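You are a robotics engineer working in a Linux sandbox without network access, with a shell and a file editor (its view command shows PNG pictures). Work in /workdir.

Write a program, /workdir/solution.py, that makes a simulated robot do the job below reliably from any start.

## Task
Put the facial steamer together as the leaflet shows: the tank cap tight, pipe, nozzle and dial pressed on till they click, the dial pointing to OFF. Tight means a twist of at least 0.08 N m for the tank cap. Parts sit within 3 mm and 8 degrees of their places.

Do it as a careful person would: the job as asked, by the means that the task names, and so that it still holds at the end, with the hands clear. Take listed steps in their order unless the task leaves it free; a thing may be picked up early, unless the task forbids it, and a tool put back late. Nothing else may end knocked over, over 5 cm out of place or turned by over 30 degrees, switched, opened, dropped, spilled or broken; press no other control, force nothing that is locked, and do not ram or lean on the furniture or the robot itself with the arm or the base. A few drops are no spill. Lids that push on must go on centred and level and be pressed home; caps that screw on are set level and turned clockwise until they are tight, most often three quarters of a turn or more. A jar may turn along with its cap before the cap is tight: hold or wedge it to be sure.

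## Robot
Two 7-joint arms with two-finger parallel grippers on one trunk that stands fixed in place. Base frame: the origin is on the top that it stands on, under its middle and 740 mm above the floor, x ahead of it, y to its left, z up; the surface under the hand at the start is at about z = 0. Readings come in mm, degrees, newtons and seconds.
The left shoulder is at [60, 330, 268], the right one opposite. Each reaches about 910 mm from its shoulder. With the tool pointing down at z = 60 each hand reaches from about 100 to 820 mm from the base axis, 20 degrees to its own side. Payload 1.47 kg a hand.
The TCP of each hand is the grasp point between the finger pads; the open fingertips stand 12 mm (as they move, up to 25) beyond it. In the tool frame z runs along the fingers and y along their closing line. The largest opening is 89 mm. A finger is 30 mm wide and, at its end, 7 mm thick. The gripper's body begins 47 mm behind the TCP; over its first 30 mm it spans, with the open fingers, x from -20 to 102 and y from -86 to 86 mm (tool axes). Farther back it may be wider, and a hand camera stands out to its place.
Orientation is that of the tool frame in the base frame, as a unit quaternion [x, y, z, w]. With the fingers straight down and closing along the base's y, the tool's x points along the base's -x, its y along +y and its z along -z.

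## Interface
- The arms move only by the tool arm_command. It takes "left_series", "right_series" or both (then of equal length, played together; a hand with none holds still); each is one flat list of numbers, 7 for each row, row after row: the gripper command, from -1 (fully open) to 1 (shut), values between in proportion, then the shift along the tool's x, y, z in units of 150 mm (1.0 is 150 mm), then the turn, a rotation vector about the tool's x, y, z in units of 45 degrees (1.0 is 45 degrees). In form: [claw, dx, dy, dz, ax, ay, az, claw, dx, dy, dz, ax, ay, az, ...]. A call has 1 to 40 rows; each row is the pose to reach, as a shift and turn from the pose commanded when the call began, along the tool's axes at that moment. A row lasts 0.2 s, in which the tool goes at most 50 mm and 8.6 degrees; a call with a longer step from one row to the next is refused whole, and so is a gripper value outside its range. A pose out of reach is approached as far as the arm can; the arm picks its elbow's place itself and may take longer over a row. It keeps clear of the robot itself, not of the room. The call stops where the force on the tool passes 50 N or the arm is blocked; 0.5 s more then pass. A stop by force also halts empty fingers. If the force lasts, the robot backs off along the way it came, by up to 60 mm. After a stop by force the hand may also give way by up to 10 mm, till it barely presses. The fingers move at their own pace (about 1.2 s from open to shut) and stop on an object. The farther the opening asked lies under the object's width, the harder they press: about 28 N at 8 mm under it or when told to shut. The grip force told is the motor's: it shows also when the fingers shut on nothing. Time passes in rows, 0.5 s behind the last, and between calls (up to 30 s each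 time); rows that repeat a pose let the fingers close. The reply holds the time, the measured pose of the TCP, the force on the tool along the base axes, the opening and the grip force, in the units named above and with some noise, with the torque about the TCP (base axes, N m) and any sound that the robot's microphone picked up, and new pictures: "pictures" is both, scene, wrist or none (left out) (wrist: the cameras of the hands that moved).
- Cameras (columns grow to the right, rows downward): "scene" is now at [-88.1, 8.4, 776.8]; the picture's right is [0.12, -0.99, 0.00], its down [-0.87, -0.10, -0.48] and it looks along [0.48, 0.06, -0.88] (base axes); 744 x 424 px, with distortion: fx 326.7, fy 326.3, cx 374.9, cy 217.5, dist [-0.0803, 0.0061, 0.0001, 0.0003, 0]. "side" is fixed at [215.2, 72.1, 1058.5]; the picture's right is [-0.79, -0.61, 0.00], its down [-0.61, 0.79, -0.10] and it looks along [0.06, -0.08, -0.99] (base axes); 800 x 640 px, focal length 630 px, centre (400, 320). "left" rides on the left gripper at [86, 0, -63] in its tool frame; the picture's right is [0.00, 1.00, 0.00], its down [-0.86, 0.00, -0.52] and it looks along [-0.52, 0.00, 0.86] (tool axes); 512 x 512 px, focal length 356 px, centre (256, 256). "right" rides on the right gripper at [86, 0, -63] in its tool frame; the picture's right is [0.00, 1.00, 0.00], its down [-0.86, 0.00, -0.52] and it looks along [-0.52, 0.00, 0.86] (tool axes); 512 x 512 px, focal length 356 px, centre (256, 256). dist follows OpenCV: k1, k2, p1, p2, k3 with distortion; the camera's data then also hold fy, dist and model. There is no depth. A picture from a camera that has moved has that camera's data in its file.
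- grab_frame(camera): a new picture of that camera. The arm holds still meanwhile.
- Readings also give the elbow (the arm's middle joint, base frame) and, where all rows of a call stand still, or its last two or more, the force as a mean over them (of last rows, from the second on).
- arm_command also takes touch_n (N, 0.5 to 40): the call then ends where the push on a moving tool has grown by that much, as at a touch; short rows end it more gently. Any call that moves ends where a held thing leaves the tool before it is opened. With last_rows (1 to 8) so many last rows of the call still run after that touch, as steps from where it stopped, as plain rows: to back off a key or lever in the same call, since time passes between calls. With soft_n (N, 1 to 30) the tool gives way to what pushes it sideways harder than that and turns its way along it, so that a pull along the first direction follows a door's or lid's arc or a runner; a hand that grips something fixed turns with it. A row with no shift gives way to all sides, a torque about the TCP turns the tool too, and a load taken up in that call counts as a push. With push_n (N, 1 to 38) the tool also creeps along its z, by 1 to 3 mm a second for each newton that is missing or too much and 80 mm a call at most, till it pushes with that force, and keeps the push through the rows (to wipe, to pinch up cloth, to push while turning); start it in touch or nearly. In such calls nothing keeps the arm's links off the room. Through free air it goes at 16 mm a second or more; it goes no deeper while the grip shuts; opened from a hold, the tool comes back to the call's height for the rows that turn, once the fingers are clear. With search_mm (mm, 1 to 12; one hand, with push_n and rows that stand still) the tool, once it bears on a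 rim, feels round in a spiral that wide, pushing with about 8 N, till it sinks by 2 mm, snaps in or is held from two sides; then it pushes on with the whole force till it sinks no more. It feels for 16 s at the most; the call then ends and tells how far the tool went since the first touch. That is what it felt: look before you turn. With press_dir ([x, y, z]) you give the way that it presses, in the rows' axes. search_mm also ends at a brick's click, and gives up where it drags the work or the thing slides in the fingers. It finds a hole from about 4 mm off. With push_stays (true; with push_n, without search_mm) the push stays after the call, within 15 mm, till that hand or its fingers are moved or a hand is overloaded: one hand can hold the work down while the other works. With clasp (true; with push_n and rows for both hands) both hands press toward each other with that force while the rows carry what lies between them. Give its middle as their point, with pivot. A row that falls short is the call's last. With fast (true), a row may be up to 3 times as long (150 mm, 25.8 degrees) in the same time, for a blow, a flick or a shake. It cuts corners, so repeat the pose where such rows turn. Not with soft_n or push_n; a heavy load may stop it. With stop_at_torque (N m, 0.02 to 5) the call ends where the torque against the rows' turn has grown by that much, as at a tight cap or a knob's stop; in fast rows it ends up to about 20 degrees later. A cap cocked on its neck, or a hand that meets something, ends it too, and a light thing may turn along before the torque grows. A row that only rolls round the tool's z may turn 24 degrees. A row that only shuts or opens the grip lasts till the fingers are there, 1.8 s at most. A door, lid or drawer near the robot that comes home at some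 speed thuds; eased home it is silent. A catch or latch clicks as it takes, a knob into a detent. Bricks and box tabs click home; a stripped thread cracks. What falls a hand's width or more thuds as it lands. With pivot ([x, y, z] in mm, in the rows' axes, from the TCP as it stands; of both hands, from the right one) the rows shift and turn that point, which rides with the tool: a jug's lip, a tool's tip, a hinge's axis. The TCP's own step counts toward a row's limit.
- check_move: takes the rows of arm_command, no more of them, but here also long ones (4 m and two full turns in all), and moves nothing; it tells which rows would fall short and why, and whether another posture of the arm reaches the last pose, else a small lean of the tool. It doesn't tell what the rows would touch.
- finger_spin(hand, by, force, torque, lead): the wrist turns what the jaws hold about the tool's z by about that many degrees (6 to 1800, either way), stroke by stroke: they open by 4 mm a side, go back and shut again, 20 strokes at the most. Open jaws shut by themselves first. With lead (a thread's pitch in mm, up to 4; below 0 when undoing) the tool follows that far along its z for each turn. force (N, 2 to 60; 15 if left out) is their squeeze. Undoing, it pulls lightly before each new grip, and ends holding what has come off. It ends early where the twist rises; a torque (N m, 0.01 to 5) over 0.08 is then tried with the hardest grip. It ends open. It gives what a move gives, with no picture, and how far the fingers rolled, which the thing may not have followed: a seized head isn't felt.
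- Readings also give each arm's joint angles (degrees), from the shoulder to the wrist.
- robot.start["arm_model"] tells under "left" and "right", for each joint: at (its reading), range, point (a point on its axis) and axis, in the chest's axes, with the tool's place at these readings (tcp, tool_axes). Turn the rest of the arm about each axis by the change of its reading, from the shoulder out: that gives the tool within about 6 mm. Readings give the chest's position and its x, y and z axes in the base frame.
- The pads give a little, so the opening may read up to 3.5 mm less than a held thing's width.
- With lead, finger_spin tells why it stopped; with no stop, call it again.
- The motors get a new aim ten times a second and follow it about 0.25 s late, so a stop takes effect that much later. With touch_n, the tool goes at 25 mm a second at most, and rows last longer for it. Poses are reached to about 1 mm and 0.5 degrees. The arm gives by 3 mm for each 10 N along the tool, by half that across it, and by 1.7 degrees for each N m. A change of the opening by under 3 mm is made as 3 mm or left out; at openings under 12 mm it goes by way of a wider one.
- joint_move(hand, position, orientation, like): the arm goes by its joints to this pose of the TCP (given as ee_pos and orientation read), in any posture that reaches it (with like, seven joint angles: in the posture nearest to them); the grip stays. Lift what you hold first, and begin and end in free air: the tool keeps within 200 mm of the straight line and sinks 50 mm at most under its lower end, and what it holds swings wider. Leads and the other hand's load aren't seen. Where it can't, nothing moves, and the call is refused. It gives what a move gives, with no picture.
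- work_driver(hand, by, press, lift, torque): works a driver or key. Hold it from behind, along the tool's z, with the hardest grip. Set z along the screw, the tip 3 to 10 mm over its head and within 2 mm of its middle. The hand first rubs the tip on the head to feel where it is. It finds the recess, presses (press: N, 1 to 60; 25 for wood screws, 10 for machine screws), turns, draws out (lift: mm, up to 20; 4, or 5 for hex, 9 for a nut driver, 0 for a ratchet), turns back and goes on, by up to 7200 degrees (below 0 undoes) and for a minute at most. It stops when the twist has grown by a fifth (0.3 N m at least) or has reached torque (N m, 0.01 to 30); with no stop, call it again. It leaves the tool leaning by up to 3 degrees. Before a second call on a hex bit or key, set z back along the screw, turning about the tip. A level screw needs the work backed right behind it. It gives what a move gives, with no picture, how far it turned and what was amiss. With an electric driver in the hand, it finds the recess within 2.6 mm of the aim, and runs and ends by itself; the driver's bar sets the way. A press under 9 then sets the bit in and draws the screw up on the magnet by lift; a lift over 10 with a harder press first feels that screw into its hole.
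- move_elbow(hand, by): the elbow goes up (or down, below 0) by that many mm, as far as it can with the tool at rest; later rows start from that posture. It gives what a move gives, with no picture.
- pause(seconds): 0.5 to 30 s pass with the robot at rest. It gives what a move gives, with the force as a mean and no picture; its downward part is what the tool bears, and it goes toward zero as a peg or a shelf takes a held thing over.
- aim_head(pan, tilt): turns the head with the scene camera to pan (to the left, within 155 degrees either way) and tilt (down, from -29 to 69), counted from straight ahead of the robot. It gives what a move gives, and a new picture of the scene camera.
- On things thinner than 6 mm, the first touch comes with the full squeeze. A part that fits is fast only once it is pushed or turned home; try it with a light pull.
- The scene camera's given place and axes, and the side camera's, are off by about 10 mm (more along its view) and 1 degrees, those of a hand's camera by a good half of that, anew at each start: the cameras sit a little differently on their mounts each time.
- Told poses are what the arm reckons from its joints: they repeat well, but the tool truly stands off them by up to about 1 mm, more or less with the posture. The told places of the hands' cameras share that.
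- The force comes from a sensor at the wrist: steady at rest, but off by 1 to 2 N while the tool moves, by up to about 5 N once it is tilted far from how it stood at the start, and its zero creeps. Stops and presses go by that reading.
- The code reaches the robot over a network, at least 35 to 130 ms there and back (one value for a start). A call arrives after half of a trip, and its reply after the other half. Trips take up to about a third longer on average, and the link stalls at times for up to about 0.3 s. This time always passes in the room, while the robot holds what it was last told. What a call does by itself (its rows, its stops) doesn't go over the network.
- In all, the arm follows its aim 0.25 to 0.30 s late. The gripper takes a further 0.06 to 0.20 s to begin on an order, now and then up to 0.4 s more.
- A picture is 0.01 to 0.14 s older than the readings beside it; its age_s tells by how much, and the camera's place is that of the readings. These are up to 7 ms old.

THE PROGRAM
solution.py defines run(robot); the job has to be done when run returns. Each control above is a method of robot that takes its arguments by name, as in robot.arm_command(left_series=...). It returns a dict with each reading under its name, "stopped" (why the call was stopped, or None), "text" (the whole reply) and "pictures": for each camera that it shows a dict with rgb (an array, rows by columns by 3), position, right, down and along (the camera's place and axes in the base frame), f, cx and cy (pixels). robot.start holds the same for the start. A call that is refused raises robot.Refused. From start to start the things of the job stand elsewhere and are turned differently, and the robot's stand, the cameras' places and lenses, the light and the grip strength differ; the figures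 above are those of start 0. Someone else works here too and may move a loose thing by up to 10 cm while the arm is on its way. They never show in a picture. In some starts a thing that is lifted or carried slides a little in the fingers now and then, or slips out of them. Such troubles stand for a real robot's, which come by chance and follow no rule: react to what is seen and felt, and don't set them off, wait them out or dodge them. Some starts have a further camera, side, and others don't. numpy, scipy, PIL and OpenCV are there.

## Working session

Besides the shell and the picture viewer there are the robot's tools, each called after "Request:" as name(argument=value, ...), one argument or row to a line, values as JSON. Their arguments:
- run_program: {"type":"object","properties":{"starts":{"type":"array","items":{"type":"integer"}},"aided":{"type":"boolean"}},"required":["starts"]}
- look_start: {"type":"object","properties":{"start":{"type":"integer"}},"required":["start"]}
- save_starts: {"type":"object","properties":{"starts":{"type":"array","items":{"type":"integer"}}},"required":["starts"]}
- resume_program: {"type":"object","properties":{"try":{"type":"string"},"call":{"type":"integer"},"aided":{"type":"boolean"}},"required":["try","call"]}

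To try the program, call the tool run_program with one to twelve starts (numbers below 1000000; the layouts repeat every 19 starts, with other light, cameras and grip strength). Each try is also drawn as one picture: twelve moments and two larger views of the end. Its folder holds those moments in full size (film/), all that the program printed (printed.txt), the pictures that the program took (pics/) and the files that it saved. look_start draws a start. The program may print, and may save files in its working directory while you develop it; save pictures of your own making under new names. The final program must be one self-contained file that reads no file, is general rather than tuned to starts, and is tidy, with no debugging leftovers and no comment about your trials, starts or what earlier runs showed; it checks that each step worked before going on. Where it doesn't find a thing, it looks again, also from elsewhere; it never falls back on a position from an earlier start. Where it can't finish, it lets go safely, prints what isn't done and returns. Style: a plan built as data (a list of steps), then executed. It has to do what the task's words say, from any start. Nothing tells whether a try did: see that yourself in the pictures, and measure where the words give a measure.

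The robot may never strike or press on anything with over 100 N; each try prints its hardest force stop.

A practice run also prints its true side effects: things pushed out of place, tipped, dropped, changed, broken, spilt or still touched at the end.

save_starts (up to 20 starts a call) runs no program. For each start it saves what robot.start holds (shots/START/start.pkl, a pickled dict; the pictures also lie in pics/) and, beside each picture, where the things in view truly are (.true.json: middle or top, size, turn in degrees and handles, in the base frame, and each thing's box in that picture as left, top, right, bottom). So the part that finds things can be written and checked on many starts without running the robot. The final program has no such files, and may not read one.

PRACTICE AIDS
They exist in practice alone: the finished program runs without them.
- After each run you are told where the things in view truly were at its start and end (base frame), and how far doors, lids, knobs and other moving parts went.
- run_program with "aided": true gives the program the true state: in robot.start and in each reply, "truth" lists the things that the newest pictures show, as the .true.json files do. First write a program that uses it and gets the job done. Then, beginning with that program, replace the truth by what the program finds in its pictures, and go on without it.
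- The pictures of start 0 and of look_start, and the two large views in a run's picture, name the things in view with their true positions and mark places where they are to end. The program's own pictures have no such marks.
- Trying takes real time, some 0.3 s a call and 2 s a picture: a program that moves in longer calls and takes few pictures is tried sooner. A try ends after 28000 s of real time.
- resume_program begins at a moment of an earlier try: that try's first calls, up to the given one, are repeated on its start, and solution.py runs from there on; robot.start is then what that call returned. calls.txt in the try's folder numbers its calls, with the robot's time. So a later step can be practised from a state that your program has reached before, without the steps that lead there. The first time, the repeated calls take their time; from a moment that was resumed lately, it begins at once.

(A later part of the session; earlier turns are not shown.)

Request:
run_program(
  starts=[300,301,302,303,304,305,306,307,308,309,310,311],
)

```text
start 300: the program ran to its end; ended at 821 s after 456 calls; force stops 0; side effects: none; picture: runs/068_start300/film.png
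truly, at the start (base frame, mm): steamer body middle [238.0, 81.0, 32.0], turned -88.0 degrees; charcoal filter middle [295.0, 307.0, 19.0], turned -90.0 degrees; water tank middle [285.0, 372.0, 53.0], turned -90.0 degrees; aroma basket middle [221.0, -177.0, 18.0], turned -84.0 degrees; aroma wick middle [291.0, -175.0, 23.0], turned -84.0 degrees; tank cap middle [225.0, 242.0, 13.0], turned -90.0 degrees; steam pipe middle [302.0, -330.0, 54.0], turned -84.0 degrees; swivel nozzle middle [285.0, -249.0, 41.0], turned -64.0 degrees; dial knob middle [295.0, 247.0, 13.0], turned -150.0 degrees; steamer leaflet middle [558.0, 21.0, 133.0], turned -105.0 degrees; right steamer tray middle [259.0, -259.0, 7.0], turned -84.0 degrees; left steamer tray middle [255.0, 327.0, 7.0], turned -90.0 degrees; olive stock carton middle [640.0, -380.0, 55.0], turned -92.0 degrees; honey stock carton middle [640.0, 425.0, 55.0], turned -91.0 degrees
truly, at the end (base frame, mm): steamer body middle [238.0, 81.0, 32.0], turned -88.0 degrees; charcoal filter middle [259.0, 124.0, 60.0], turned -88.0 degrees; water tank middle [259.0, 124.0, 94.0], turned 66.0 degrees; aroma basket middle [261.0, 38.0, 141.0], turned -69.0 degrees; aroma wick middle [262.0, 38.0, 149.0], turned -68.0 degrees; tank cap middle [259.0, 124.0, 139.0], turned 108.0 degrees; steam pipe middle [262.0, 38.0, 95.0], turned -18.0 degrees; swivel nozzle middle [253.0, 38.0, 168.0], turned -88.0 degrees; dial knob middle [201.0, 80.0, 54.0], turned -92.0 degrees; right steamer tray middle [259.0, -259.0, 7.0], turned -84.0 degrees; left steamer tray middle [255.0, 327.0, 7.0], turned -90.0 degrees; olive stock carton middle [640.0, -380.0, 55.0], turned -92.0 degrees; honey stock carton middle [640.0, 425.0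, 55.0], turned -91.0 degrees; aloe stock carton middle [640.0, 665.0, 55.0], turned -88.0 degrees
Trying to click the nozzle onto the pipe: the nozzle is 7 degrees off.
The steamer is put together.

start 301: the program ran to its end; ended at 763 s after 422 calls; force stops 0; side effects: none; picture: runs/068_start301/film.png
truly, at the start (base frame, mm): steamer body middle [265.0, 82.0, 32.0], turned -92.0 degrees; charcoal filter middle [295.0, 307.0, 19.0], turned -90.0 degrees; water tank middle [285.0, 372.0, 53.0], turned -90.0 degrees; aroma basket middle [222.0, -188.0, 18.0], turned -82.0 degrees; aroma wick middle [292.0, -183.0, 23.0], turned -82.0 degrees; tank cap middle [225.0, 242.0, 13.0], turned -90.0 degrees; steam pipe middle [308.0, -338.0, 54.0], turned -82.0 degrees; swivel nozzle middle [289.0, -257.0, 41.0], turned -62.0 degrees; dial knob middle [295.0, 247.0, 13.0], turned -150.0 degrees; steamer leaflet middle [531.0, -4.0, 133.0], turned -77.0 degrees; aloe stock carton middle [640.0, 665.0, 55.0], turned -88.0 degrees; left steamer tray middle [255.0, 327.0, 7.0], turned -90.0 degrees; right steamer tray middle [263.0, -268.0, 7.0], turned -82.0 degrees; honey stock carton middle [640.0, 425.0, 55.0], turned -91.0 degrees
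truly, at the end (base frame, mm): steamer body middle [265.0, 82.0, 32.0], turned -92.0 degrees; charcoal filter middle [289.0, 122.0, 60.0], turned -108.0 degrees; water tank middle [289.0, 123.0, 94.0], turned -98.0 degrees; aroma basket middle [285.0, 37.0, 141.0], turned -70.0 degrees; aroma wick middle [285.0, 37.0, 149.0], turned -70.0 degrees; tank cap middle [289.0, 123.0, 139.0], turned 141.0 degrees; steam pipe middle [285.0, 37.0, 95.0], turned -25.0 degrees; swivel nozzle middle [276.0, 37.0, 168.0], turned -92.0 degrees; dial knob middle [228.0, 83.0, 54.0], turned -89.0 degrees; right steamer tray middle [263.0, -268.0, 7.0], turned -82.0 degrees; left steamer tray middle [255.0, 327.0, 7.0], turned -90.0 degrees; olive stock carton middle [640.0, -380.0, 55.0], turned -92.0 degrees; honey stock carton middle [640.0, 425.0, 55.0], turned -91.0 degrees; aloe stock carton middle [640.0, 665.0, 55.0], turned -88.0 degrees; steamer leaflet middle [531.0, -4.0, 133.0], turned -77.0 degrees
The steamer is put together.

start 302: the program ran to its end; ended at 784 s after 428 calls; force stops 0; side effects: none; picture: runs/068_start302/film.png
truly, at the start (base frame, mm): steamer body middle [266.0, 65.0, 32.0], turned -86.0 degrees; charcoal filter middle [295.0, 307.0, 19.0], turned -90.0 degrees; water tank middle [285.0, 372.0, 53.0], turned -90.0 degrees; aroma basket middle [220.0, -168.0, 18.0], turned -92.0 degrees; aroma wick middle [290.0, -175.0, 23.0], turned -92.0 degrees; tank cap middle [225.0, 242.0, 13.0], turned -90.0 degrees; steam pipe middle [279.0, -330.0, 54.0], turned -92.0 degrees; swivel nozzle middle [274.0, -248.0, 41.0], turned -72.0 degrees; dial knob middle [295.0, 247.0, 13.0], turned -150.0 degrees; steamer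 leaflet middle [531.0, 67.0, 133.0], turned -76.0 degrees; left steamer tray middle [255.0, 327.0, 7.0], turned -90.0 degrees; right steamer tray middle [247.0, -254.0, 7.0], turned -92.0 degrees; olive stock carton middle [640.0, -380.0, 55.0], turned -92.0 degrees
truly, at the end (base frame, mm): steamer body middle [266.0, 65.0, 32.0], turned -86.0 degrees; charcoal filter middle [285.0, 109.0, 60.0], turned -71.0 degrees; water tank middle [285.0, 108.0, 94.0], turned -65.0 degrees; aroma basket middle [291.0, 23.0, 141.0], turned -72.0 degrees; aroma wick middle [291.0, 23.0, 149.0], turned -59.0 degrees; tank cap middle [285.0, 108.0, 139.0], turned 160.0 degrees; steam pipe middle [291.0, 23.0, 95.0], turned -28.0 degrees; swivel nozzle middle [282.0, 22.0, 168.0], turned -86.0 degrees; dial knob middle [229.0, 63.0, 54.0], turned -87.0 degrees; right steamer tray middle [247.0, -254.0, 7.0], turned -92.0 degrees; left steamer tray middle [255.0, 327.0, 7.0], turned -90.0 degrees; olive stock carton middle [640.0, -380.0, 55.0], turned -92.0 degrees; honey stock carton middle [640.0, 425.0, 55.0], turned -91.0 degrees; aloe stock carton middle [640.0, 665.0, 55.0], turned -88.0 degrees
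The steamer is put together.

start 303: the program ran to its end; ended at 800 s after 471 calls; force stops 0; side effects: none; picture: runs/068_start303/film.png
truly, at the start (base frame, mm): steamer body middle [205.0, -201.0, 32.0], turned -81.0 degrees; charcoal filter middle [245.0, 57.0, 19.0], turned -90.0 degrees; water tank middle [235.0, 122.0, 53.0], turned -90.0 degrees; aroma basket middle [175.0, -443.0, 18.0], turned -71.0 degrees; aroma wick middle [243.0, -425.0, 23.0], turned -71.0 degrees; tank cap middle [175.0, -8.0, 13.0], turned -90.0 degrees; steam pipe middle [289.0, -573.0, 54.0], turned -71.0 degrees; swivel nozzle middle [254.0, -498.0, 41.0], turned -51.0 degrees; dial knob middle [245.0, -3.0, 13.0], turned -150.0 degrees; steamer leaflet middle [497.0, -242.0, 133.0], turned -89.0 degrees; honey stock carton middle [590.0, 175.0, 55.0], turned -91.0 degrees; right steamer tray middle [231.0, -513.0, 7.0], turned -71.0 degrees; left steamer tray middle [205.0, 77.0, 7.0], turned -90.0 degrees
truly, at the end (base frame, mm): steamer body middle [208.0, -204.0, 32.0], turned -101.0 degrees; charcoal filter middle [238.0, -167.0, 60.0], turned -176.0 degrees; water tank middle [238.0, -167.0, 94.0], turned -49.0 degrees; aroma basket middle [221.0, -251.0, 141.0], turned -7.0 degrees; aroma wick middle [221.0, -251.0, 149.0], turned -22.0 degrees; tank cap middle [238.0, -167.0, 139.0], turned 56.0 degrees; steam pipe middle [221.0, -251.0, 95.0], turned -7.0 degrees; swivel nozzle middle [212.0, -249.0, 168.0], turned -102.0 degrees; dial knob middle [172.0, -196.0, 54.0], turned -103.0 degrees; right steamer tray middle [231.0, -513.0, 7.0], turned -71.0 degrees; aloe stock carton middle [590.0, 415.0, 55.0], turned -88.0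 degrees; honey stock carton middle [590.0, 175.0, 55.0], turned -91.0 degrees; left steamer tray middle [205.0, 77.0, 7.0], turned -90.0 degrees; olive stock carton middle [590.0, -630.0, 55.0], turned -92.0 degrees
The steamer is put together.

start 304: the program ran to its end; ended at 745 s after 416 calls; force stops 0; side effects: none; picture: runs/068_start304/film.png
truly, at the start (base frame, mm): steamer body middle [299.0, 13.0, 32.0], turned -78.0 degrees; charcoal filter middle [345.0, 257.0, 19.0], turned -90.0 degrees; water tank middle [335.0, 322.0, 53.0], turned -90.0 degrees; aroma basket middle [271.0, -175.0, 18.0], turned -95.0 degrees; aroma wick middle [340.0, -186.0, 23.0], turned -95.0 degrees; tank cap middle [275.0, 192.0, 13.0], turned -90.0 degrees; steam pipe middle [321.0, -340.0, 54.0], turned -95.0 degrees; swivel nozzle middle [320.0, -257.0, 41.0], turned -75.0 degrees; dial knob middle [345.0, 197.0, 13.0], turned -150.0 degrees; steamer leaflet middle [590.0, -49.0, 133.0], turned -77.0 degrees; right steamer tray middle [293.0, -262.0, 7.0], turned -95.0 degrees; left steamer tray middle [305.0, 277.0, 7.0], turned -90.0 degrees; olive stock carton middle [690.0, -430.0, 55.0], turned -92.0 degrees
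truly, at the end (base frame, mm): steamer body middle [299.0, 13.0, 32.0], turned -78.0 degrees; charcoal filter middle [312.0, 59.0, 60.0], turned -92.0 degrees; water tank middle [312.0, 59.0, 94.0], turned -42.0 degrees; aroma basket middle [330.0, -25.0, 141.0], turned -87.0 degrees; aroma wick middle [330.0, -24.0, 149.0], turned -83.0 degrees; tank cap middle [312.0, 59.0, 139.0], turned -12.0 degrees; steam pipe middle [330.0, -25.0, 95.0], turned -53.0 degrees; swivel nozzle middle [321.0, -27.0, 168.0], turned -76.0 degrees; dial knob middle [263.0, 5.0, 54.0], turned -72.0 degrees; right steamer tray middle [293.0, -262.0, 7.0], turned -95.0 degrees; left steamer tray middle [305.0, 277.0, 7.0], turned -90.0 degrees; olive stock carton middle [690.0, -430.0, 55.0], turned -92.0 degrees; honey stock carton middle [690.0, 375.0, 55.0], turned -91.0 degrees; steamer leaflet middle [590.0, -49.0, 133.0], turned -77.0 degrees; aloe stock carton middle [690.0, 615.0, 55.0], turned -88.0 degrees
The steamer is put together.

start 305: the program ran to its end; ended at 731 s after 405 calls; force stops 0; side effects: none; picture: runs/068_start305/film.png
truly, at the start (base frame, mm): steamer body middle [180.0, -160.0, 32.0], turned -90.0 degrees; charcoal filter middle [245.0, 57.0, 19.0], turned -90.0 degrees; water tank middle [235.0, 122.0, 53.0], turned -90.0 degrees; aroma basket middle [172.0, -442.0, 18.0], turned -84.0 degrees; aroma wick middle [242.0, -439.0, 23.0], turned -84.0 degrees; tank cap middle [175.0, -8.0, 13.0], turned -90.0 degrees; steam pipe middle [253.0, -594.0, 54.0], turned -84.0 degrees; swivel nozzle middle [236.0, -513.0, 41.0], turned -64.0 degrees; dial knob middle [245.0, -3.0, 13.0], turned -150.0 degrees; steamer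 leaflet middle [488.0, -223.0, 133.0], turned -103.0 degrees; left steamer tray middle [205.0, 77.0, 7.0], turned -90.0 degrees; right steamer tray middle [210.0, -523.0, 7.0], turned -84.0 degrees; honey stock carton middle [590.0, 175.0, 55.0], turned -91.0 degrees
truly, at the end (base frame, mm): steamer body middle [180.0, -160.0, 32.0], turned -90.0 degrees; charcoal filter middle [202.0, -118.0, 60.0], turned -90.0 degrees; water tank middle [202.0, -118.0, 94.0], turned -27.0 degrees; aroma basket middle [202.0, -204.0, 141.0], turned 5.0 degrees; aroma wick middle [203.0, -204.0, 149.0], turned 7.0 degrees; tank cap middle [202.0, -118.0, 139.0], turned 78.0 degrees; steam pipe middle [202.0, -204.0, 95.0], turned 21.0 degrees; swivel nozzle middle [193.0, -204.0, 168.0], turned -90.0 degrees; dial knob middle [143.0, -160.0, 54.0], turned -90.0 degrees; right steamer tray middle [210.0, -523.0, 7.0], turned -84.0 degrees; aloe stock carton middle [590.0, 415.0, 55.0], turned -88.0 degrees; honey stock carton middle [590.0, 175.0, 55.0], turned -91.0 degrees; olive stock carton middle [590.0, -630.0, 55.0], turned -92.0 degrees; left steamer tray middle [205.0, 77.0, 7.0], turned -90.0 degrees; steamer leaflet middle [488.0, -223.0, 133.0], turned -103.0 degrees
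The steamer is put together.

start 306: the program ran to its end; ended at 813 s after 468 calls; force stops 0; side effects: none; picture: runs/068_start306/film.png
truly, at the start (base frame, mm): steamer body middle [299.0, 24.0, 32.0], turned -91.0 degrees; charcoal filter middle [345.0, 257.0, 19.0], turned -90.0 degrees; water tank middle [335.0, 322.0, 53.0], turned -90.0 degrees; aroma basket middle [273.0, -227.0, 18.0], turned -76.0 degrees; aroma wick middle [342.0, -215.0, 23.0], turned -76.0 degrees; tank cap middle [275.0, 192.0, 13.0], turned -90.0 degrees; steam pipe middle [375.0, -366.0, 54.0], turned -76.0 degrees; swivel nozzle middle [347.0, -289.0, 41.0], turned -56.0 degrees; dial knob middle [345.0, 197.0, 13.0], turned -150.0 degrees; left steamer tray middle [305.0, 277.0, 7.0], turned -90.0 degrees; steamer leaflet middle [608.0, -7.0, 133.0], turned -98.0 degrees; right steamer tray middle [323.0, -302.0, 7.0], turned -76.0 degrees
truly, at the end (base frame, mm): steamer body middle [299.0, 24.0, 32.0], turned -91.0 degrees; charcoal filter middle [322.0, 66.0, 60.0], turned -91.0 degrees; water tank middle [322.0, 65.0, 94.0], turned -31.0 degrees; aroma basket middle [320.0, -20.0, 141.0], turned -61.0 degrees; aroma wick middle [320.0, -19.0, 149.0], turned -77.0 degrees; tank cap middle [322.0, 65.0, 139.0], turned 110.0 degrees; steam pipe middle [320.0, -20.0, 95.0], turned -31.0 degrees; swivel nozzle middle [311.0, -20.0, 168.0], turned -91.0 degrees; dial knob middle [262.0, 25.0, 54.0], turned -92.0 degrees; right steamer tray middle [323.0, -302.0, 7.0], turned -76.0 degrees; left steamer tray middle [305.0, 277.0, 7.0], turned -90.0 degrees; olive stock carton middle [690.0, -430.0, 55.0], turned -92.0 degrees; honey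 stock carton middle [690.0, 375.0, 55.0], turned -91.0 degrees; aloe stock carton middle [690.0, 615.0, 55.0], turned -88.0 degrees
Trying to click the pipe into its socket: the pipe left the fingers.
The steamer is put together.

start 307: the program ran to its end; ended at 791 s after 476 calls; force stops 0; side effects: none; picture: runs/068_start307/film.png
truly, at the start (base frame, mm): steamer body middle [246.0, 41.0, 32.0], turned -90.0 degrees; charcoal filter middle [295.0, 307.0, 19.0], turned -90.0 degrees; water tank middle [285.0, 372.0, 53.0], turned -90.0 degrees; aroma basket middle [216.0, -193.0, 18.0], turned -92.0 degrees; aroma wick middle [286.0, -201.0, 23.0], turned -92.0 degrees; tank cap middle [225.0, 242.0, 13.0], turned -90.0 degrees; steam pipe middle [275.0, -356.0, 54.0], turned -92.0 degrees; swivel nozzle middle [270.0, -273.0, 41.0], turned -72.0 degrees; dial knob middle [295.0, 247.0, 13.0], turned -150.0 degrees; steamer leaflet middle [540.0, -33.0, 133.0], turned -85.0 degrees; left steamer tray middle [255.0, 327.0, 7.0], turned -90.0 degrees; right steamer tray middle [243.0, -279.0, 7.0], turned -92.0 degrees; olive stock carton middle [640.0, -380.0, 55.0], turned -92.0 degrees; honey stock carton middle [640.0, 425.0, 55.0], turned -91.0 degrees
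truly, at the end (base frame, mm): steamer body middle [247.0, 82.0, 32.0], turned -90.0 degrees; charcoal filter middle [270.0, 124.0, 60.0], turned -90.0 degrees; water tank middle [270.0, 124.0, 94.0], turned -54.0 degrees; aroma basket middle [270.0, 38.0, 141.0], turned -78.0 degrees; aroma wick middle [270.0, 38.0, 149.0], turned -63.0 degrees; tank cap middle [270.0, 124.0, 139.0], turned -12.0 degrees; steam pipe middle [269.0, 38.0, 95.0], turned -37.0 degrees; swivel nozzle middle [260.0, 38.0, 168.0], turned -90.0 degrees; dial knob middle [210.0, 82.0, 54.0], turned -90.0 degrees; right steamer tray middle [243.0, -279.0, 7.0], turned -92.0 degrees; left steamer tray middle [255.0, 327.0, 7.0], turned -90.0 degrees; olive stock carton middle [640.0, -380.0, 55.0], turned -92.0 degrees; honey stock carton middle [640.0, 425.0, 55.0], turned -91.0 degrees; steamer leaflet middle [540.0, -33.0, 133.0], turned -85.0 degrees; aloe stock carton middle [640.0, 665.0, 55.0], turned -88.0 degrees
The steamer is put together.

start 308: the program ran to its end; ended at 744 s after 419 calls; force stops 0; side effects: none; picture: runs/068_start308/film.png
truly, at the start (base frame, mm): steamer body middle [259.0, 73.0, 32.0], turned -109.0 degrees; charcoal filter middle [295.0, 307.0, 19.0], turned -90.0 degrees; water tank middle [285.0, 372.0, 53.0], turned -90.0 degrees; aroma basket middle [216.0, -169.0, 18.0], turned -88.0 degrees; aroma wick middle [286.0, -171.0, 23.0], turned -88.0 degrees; tank cap middle [225.0, 242.0, 13.0], turned -90.0 degrees; steam pipe middle [287.0, -326.0, 54.0], turned -88.0 degrees; swivel nozzle middle [276.0, -244.0, 41.0], turned -68.0 degrees; dial knob middle [295.0, 247.0, 13.0], turned -150.0 degrees; steamer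 leaflet middle [522.0, -5.0, 133.0], turned -105.0 degrees; left steamer tray middle [255.0, 327.0, 7.0], turned -90.0 degrees; right steamer tray middle [249.0, -253.0, 7.0], turned -88.0 degrees; honey stock carton middle [640.0, 425.0, 55.0], turned -91.0 degrees
truly, at the end (base frame, mm): steamer body middle [260.0, 73.0, 32.0], turned -109.0 degrees; charcoal filter middle [294.0, 106.0, 60.0], turned -93.0 degrees; water tank middle [294.0, 106.0, 94.0], turned -103.0 degrees; aroma basket middle [267.0, 24.0, 141.0], turned -76.0 degrees; aroma wick middle [267.0, 25.0, 149.0], turned -76.0 degrees; tank cap middle [294.0, 106.0, 139.0], turned 137.0 degrees; steam pipe middle [266.0, 24.0, 95.0], turned -31.0 degrees; swivel nozzle middle [257.0, 27.0, 169.0], turned -109.0 degrees; dial knob middle [224.0, 85.0, 54.0], turned -107.0 degrees; right steamer tray middle [249.0, -253.0, 7.0], turned -88.0 degrees; left steamer tray middle [255.0, 327.0, 7.0], turned -90.0 degrees; olive stock carton middle [640.0, -380.0, 55.0], turned -92.0 degrees; honey stock carton middle [640.0, 425.0, 55.0], turned -91.0 degrees; aloe stock carton middle [640.0, 665.0, 55.0], turned -88.0 degrees; steamer leaflet middle [522.0, -5.0, 133.0], turned -105.0 degrees
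The steamer is put together.

start 309: the program ran to its end; ended at 749 s after 423 calls; force stops 0; side effects: none; picture: runs/068_start309/film.png
truly, at the start (base frame, mm): steamer body middle [246.0, 73.0, 32.0], turned -89.0 degrees; charcoal filter middle [295.0, 307.0, 19.0], turned -90.0 degrees; water tank middle [285.0, 372.0, 53.0], turned -90.0 degrees; aroma basket middle [220.0, -197.0, 18.0], turned -76.0 degrees; aroma wick middle [289.0, -185.0, 23.0], turned -76.0 degrees; tank cap middle [225.0, 242.0, 13.0], turned -90.0 degrees; steam pipe middle [322.0, -336.0, 54.0], turned -76.0 degrees; swivel nozzle middle [294.0, -259.0, 41.0], turned -56.0 degrees; dial knob middle [295.0, 247.0, 13.0], turned -150.0 degrees; steamer leaflet middle [532.0, -8.0, 133.0], turned -84.0 degrees; right steamer tray middle [270.0, -272.0, 7.0], turned -76.0 degrees; olive stock carton middle [640.0, -380.0, 55.0], turned -92.0 degrees; left steamer tray middle [255.0, 327.0, 7.0], turned -90.0 degrees
truly, at the end (base frame, mm): steamer body middle [246.0, 73.0, 32.0], turned -89.0 degrees; charcoal filter middle [268.0, 115.0, 60.0], turned -88.0 degrees; water tank middle [267.0, 115.0, 94.0], turned -68.0 degrees; aroma basket middle [270.0, 29.0, 141.0], turned -59.0 degrees; aroma wick middle [270.0, 30.0, 149.0], turned -59.0 degrees; tank cap middle [267.0, 115.0, 139.0], turned -23.0 degrees; steam pipe middle [269.0, 29.0, 95.0], turned -14.0 degrees; swivel nozzle middle [261.0, 29.0, 168.0], turned -88.0 degrees; dial knob middle [209.0, 72.0, 54.0], turned -90.0 degrees; right steamer tray middle [270.0, -272.0, 7.0], turned -76.0 degrees; left steamer tray middle [255.0, 327.0, 7.0], turned -90.0 degrees; olive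 stock carton middle [640.0, -380.0, 55.0], turned -92.0 degrees; honey stock carton middle [640.0, 425.0, 55.0], turned -91.0 degrees; steamer leaflet middle [532.0, -8.0, 133.0], turned -84.0 degrees; aloe stock carton middle [640.0, 665.0, 55.0], turned -88.0 degrees
The steamer is put together.

start 310: the program ran to its end; ended at 785 s after 449 calls; force stops 0; side effects: none; picture: runs/068_start310/film.png
truly, at the start (base frame, mm): steamer body middle [323.0, 16.0, 32.0], turned -106.0 degrees; charcoal filter middle [345.0, 257.0, 19.0], turned -90.0 degrees; water tank middle [335.0, 322.0, 53.0], turned -90.0 degrees; aroma basket middle [277.0, -194.0, 18.0], turned -96.0 degrees; aroma wick middle [346.0, -206.0, 23.0], turned -96.0 degrees; tank cap middle [275.0, 192.0, 13.0], turned -90.0 degrees; steam pipe middle [326.0, -360.0, 54.0], turned -96.0 degrees; swivel nozzle middle [326.0, -277.0, 41.0], turned -76.0 degrees; dial knob middle [345.0, 197.0, 13.0], turned -150.0 degrees; steamer leaflet middle [598.0, -49.0, 133.0], turned -90.0 degrees; left steamer tray middle [305.0, 277.0, 7.0], turned -90.0 degrees; right steamer tray middle [299.0, -281.0, 7.0], turned -96.0 degrees; honey stock carton middle [690.0, 375.0, 55.0], turned -91.0 degrees
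truly, at the end (base frame, mm): steamer body middle [323.0, 15.0, 32.0], turned -106.0 degrees; charcoal filter middle [356.0, 49.0, 60.0], turned -91.0 degrees; water tank middle [356.0, 49.0, 94.0], turned -95.0 degrees; aroma basket middle [333.0, -33.0, 141.0], turned -93.0 degrees; aroma wick middle [333.0, -33.0, 149.0], turned -83.0 degrees; tank cap middle [356.0, 49.0, 139.0], turned 55.0 degrees; steam pipe middle [332.0, -33.0, 95.0], turned -52.0 degrees; swivel nozzle middle [324.0, -31.0, 168.0], turned -106.0 degrees; dial knob middle [288.0, 26.0, 54.0], turned -106.0 degrees; right steamer tray middle [299.0, -281.0, 7.0], turned -96.0 degrees; left steamer tray middle [305.0, 277.0, 7.0], turned -90.0 degrees; olive stock carton middle [690.0, -430.0, 55.0], turned -92.0 degrees; honey stock carton middle [690.0, 375.0, 55.0], turned -91.0 degrees; aloe stock carton middle [690.0, 615.0, 55.0], turned -88.0 degrees; steamer leaflet middle [598.0, -49.0, 133.0], turned -90.0 degrees
The steamer is put together.

start 311: the program ran to its end; ended at 784 s after 440 calls; force stops 0; side effects: none; picture: runs/068_start311/film.png
truly, at the start (base frame, mm): steamer body middle [259.0, 54.0, 32.0], turned -112.0 degrees; charcoal filter middle [295.0, 307.0, 19.0], turned -90.0 degrees; water tank middle [285.0, 372.0, 53.0], turned -90.0 degrees; aroma basket middle [219.0, -195.0, 18.0], turned -94.0 degrees; aroma wick middle [288.0, -206.0, 23.0], turned -94.0 degrees; tank cap middle [225.0, 242.0, 13.0], turned -90.0 degrees; steam pipe middle [272.0, -360.0, 54.0], turned -94.0 degrees; swivel nozzle middle [270.0, -277.0, 41.0], turned -74.0 degrees; dial knob middle [295.0, 247.0, 13.0], turned -150.0 degrees;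 steamer leaflet middle [545.0, -30.0, 133.0], turned -84.0 degrees; right steamer tray middle [243.0, -282.0, 7.0], turned -94.0 degrees; left steamer tray middle [255.0, 327.0, 7.0], turned -90.0 degrees; olive stock carton middle [640.0, -380.0, 55.0], turned -92.0 degrees; honey stock carton middle [640.0, 425.0, 55.0], turned -91.0 degrees
truly, at the end (base frame, mm): steamer body middle [259.0, 54.0, 32.0], turned -112.0 degrees; charcoal filter middle [296.0, 85.0, 60.0], turned -127.0 degrees; water tank middle [295.0, 85.0, 94.0], turned -97.0 degrees; aroma basket middle [264.0, 5.0, 141.0], turned -85.0 degrees; aroma wick middle [264.0, 5.0, 149.0], turned -71.0 degrees; tank cap middle [295.0, 85.0, 139.0], turned 142.0 degrees; steam pipe middle [263.0, 5.0, 95.0], turned -25.0 degrees; swivel nozzle middle [255.0, 8.0, 168.0], turned -111.0 degrees; dial knob middle [225.0, 68.0, 54.0], turned -114.0 degrees; right steamer tray middle [243.0, -282.0, 7.0], turned -94.0 degrees; left steamer tray middle [255.0, 327.0, 7.0], turned -90.0 degrees; olive stock carton middle [640.0, -380.0, 55.0], turned -92.0 degrees; honey stock carton middle [640.0, 425.0, 55.0], turned -91.0 degrees; steamer leaflet middle [545.0, -30.0, 133.0], turned -84.0 degrees; aloe stock carton middle [640.0, 665.0, 55.0], turned -88.0 degrees
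The steamer is put together.
```

```bash
cd /workdir && cp solution.py solution_v10.py && ls runs/068_start304 | head; cat > /tmp/t60.py <<'EOF'
import math
E={300:(238,81,-88,259,124,259,124,261,38,262,38,259,124,262,38,253,38,-88,201,80,-92),
301:(265,82,-92,289,122,289,123,285,37,285,37,289,123,285,37,276,37,-92,228,83,-89),
302:(266,65,-86,285,109,285,108,291,23,291,23,285,108,291,23,282,22,-86,229,63,-87),
303:(208,-204,-101,238,-167,238,-167,221,-251,221,-251,238,-167,221,-251,212,-249,-102,172,-196,-103),
304:(299,13,-78,312,59,312,59,330,-25,330,-24,312,59,330,-25,321,-27,-76,263,5,-72),
305:(180,-160,-90,202,-118,202,-118,202,-204,203,-204,202,-118,202,-204,193,-204,-90,143,-160,-90),
306:(299,24,-91,322,66,322,65,320,-20,320,-19,322,65,320,-20,311,-20,-91,262,25,-92),
307:(247,82,-90,270,124,270,124,270,38,270,38,270,124,269,38,260,38,-90,210,82,-90),
308:(260,73,-109,294,106,294,106,267,24,267,25,294,106,266,24,257,27,-109,224,85,-107),
309:(246,73,-89,268,115,267,115,270,29,270,30,267,115,269,29,261,29,-88,209,72,-90),
310:(323,15,-106,356,49,356,49,333,-33,333,-33,356,49,332,-33,324,-31,-106,288,26,-106),
311:(259,54,-112,296,85,295,85,264,5,264,5,295,85,263,5,255,8,-111,225,68,-114)}
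W,S,N,D=(-42,22),(44,22),(44,13),(0,-37)
for k,e in E.items():
    x,y,a=e[:3]; c,s=math.cos(math.radians(a)),math.sin(math.radians(a))
    pts=[(e[3:5],W),(e[5:7],W),(e[7:9],S),(e[9:11],S),(e[11:13],W),(e[13:15],S),(e[15:17],N),(e[18:20],D)]
    err=max(math.hypot(p[0]-x-c*q[0]+s*q[1],p[1]-y-s*q[0]-c*q[1]) for p,q in pts)
    print(k,'max xy err %.1f'%err,'nozzle',e[17]-a,'dial',e[20]-a)
EOF
python /tmp/t60.py
```

```text
calls.txt
film
film.png
pics
printed.txt
solution.py
300 max xy err 0.7 nozzle 0 dial -4
301 max xy err 1.3 nozzle 0 dial 3
302 max xy err 0.6 nozzle 0 dial -1
303 max xy err 1.0 nozzle -1 dial -2
304 max xy err 1.5 nozzle 2 dial 6
305 max xy err 1.0 nozzle 0 dial 0
306 max xy err 1.4 nozzle 0 dial -1
307 max xy err 1.0 nozzle 0 dial 0
308 max xy err 1.0 nozzle 0 dial 2
309 max xy err 1.4 nozzle 1 dial -1
310 max xy err 1.0 nozzle 0 dial 0
311 max xy err 1.1 nozzle 1 dial -2
```

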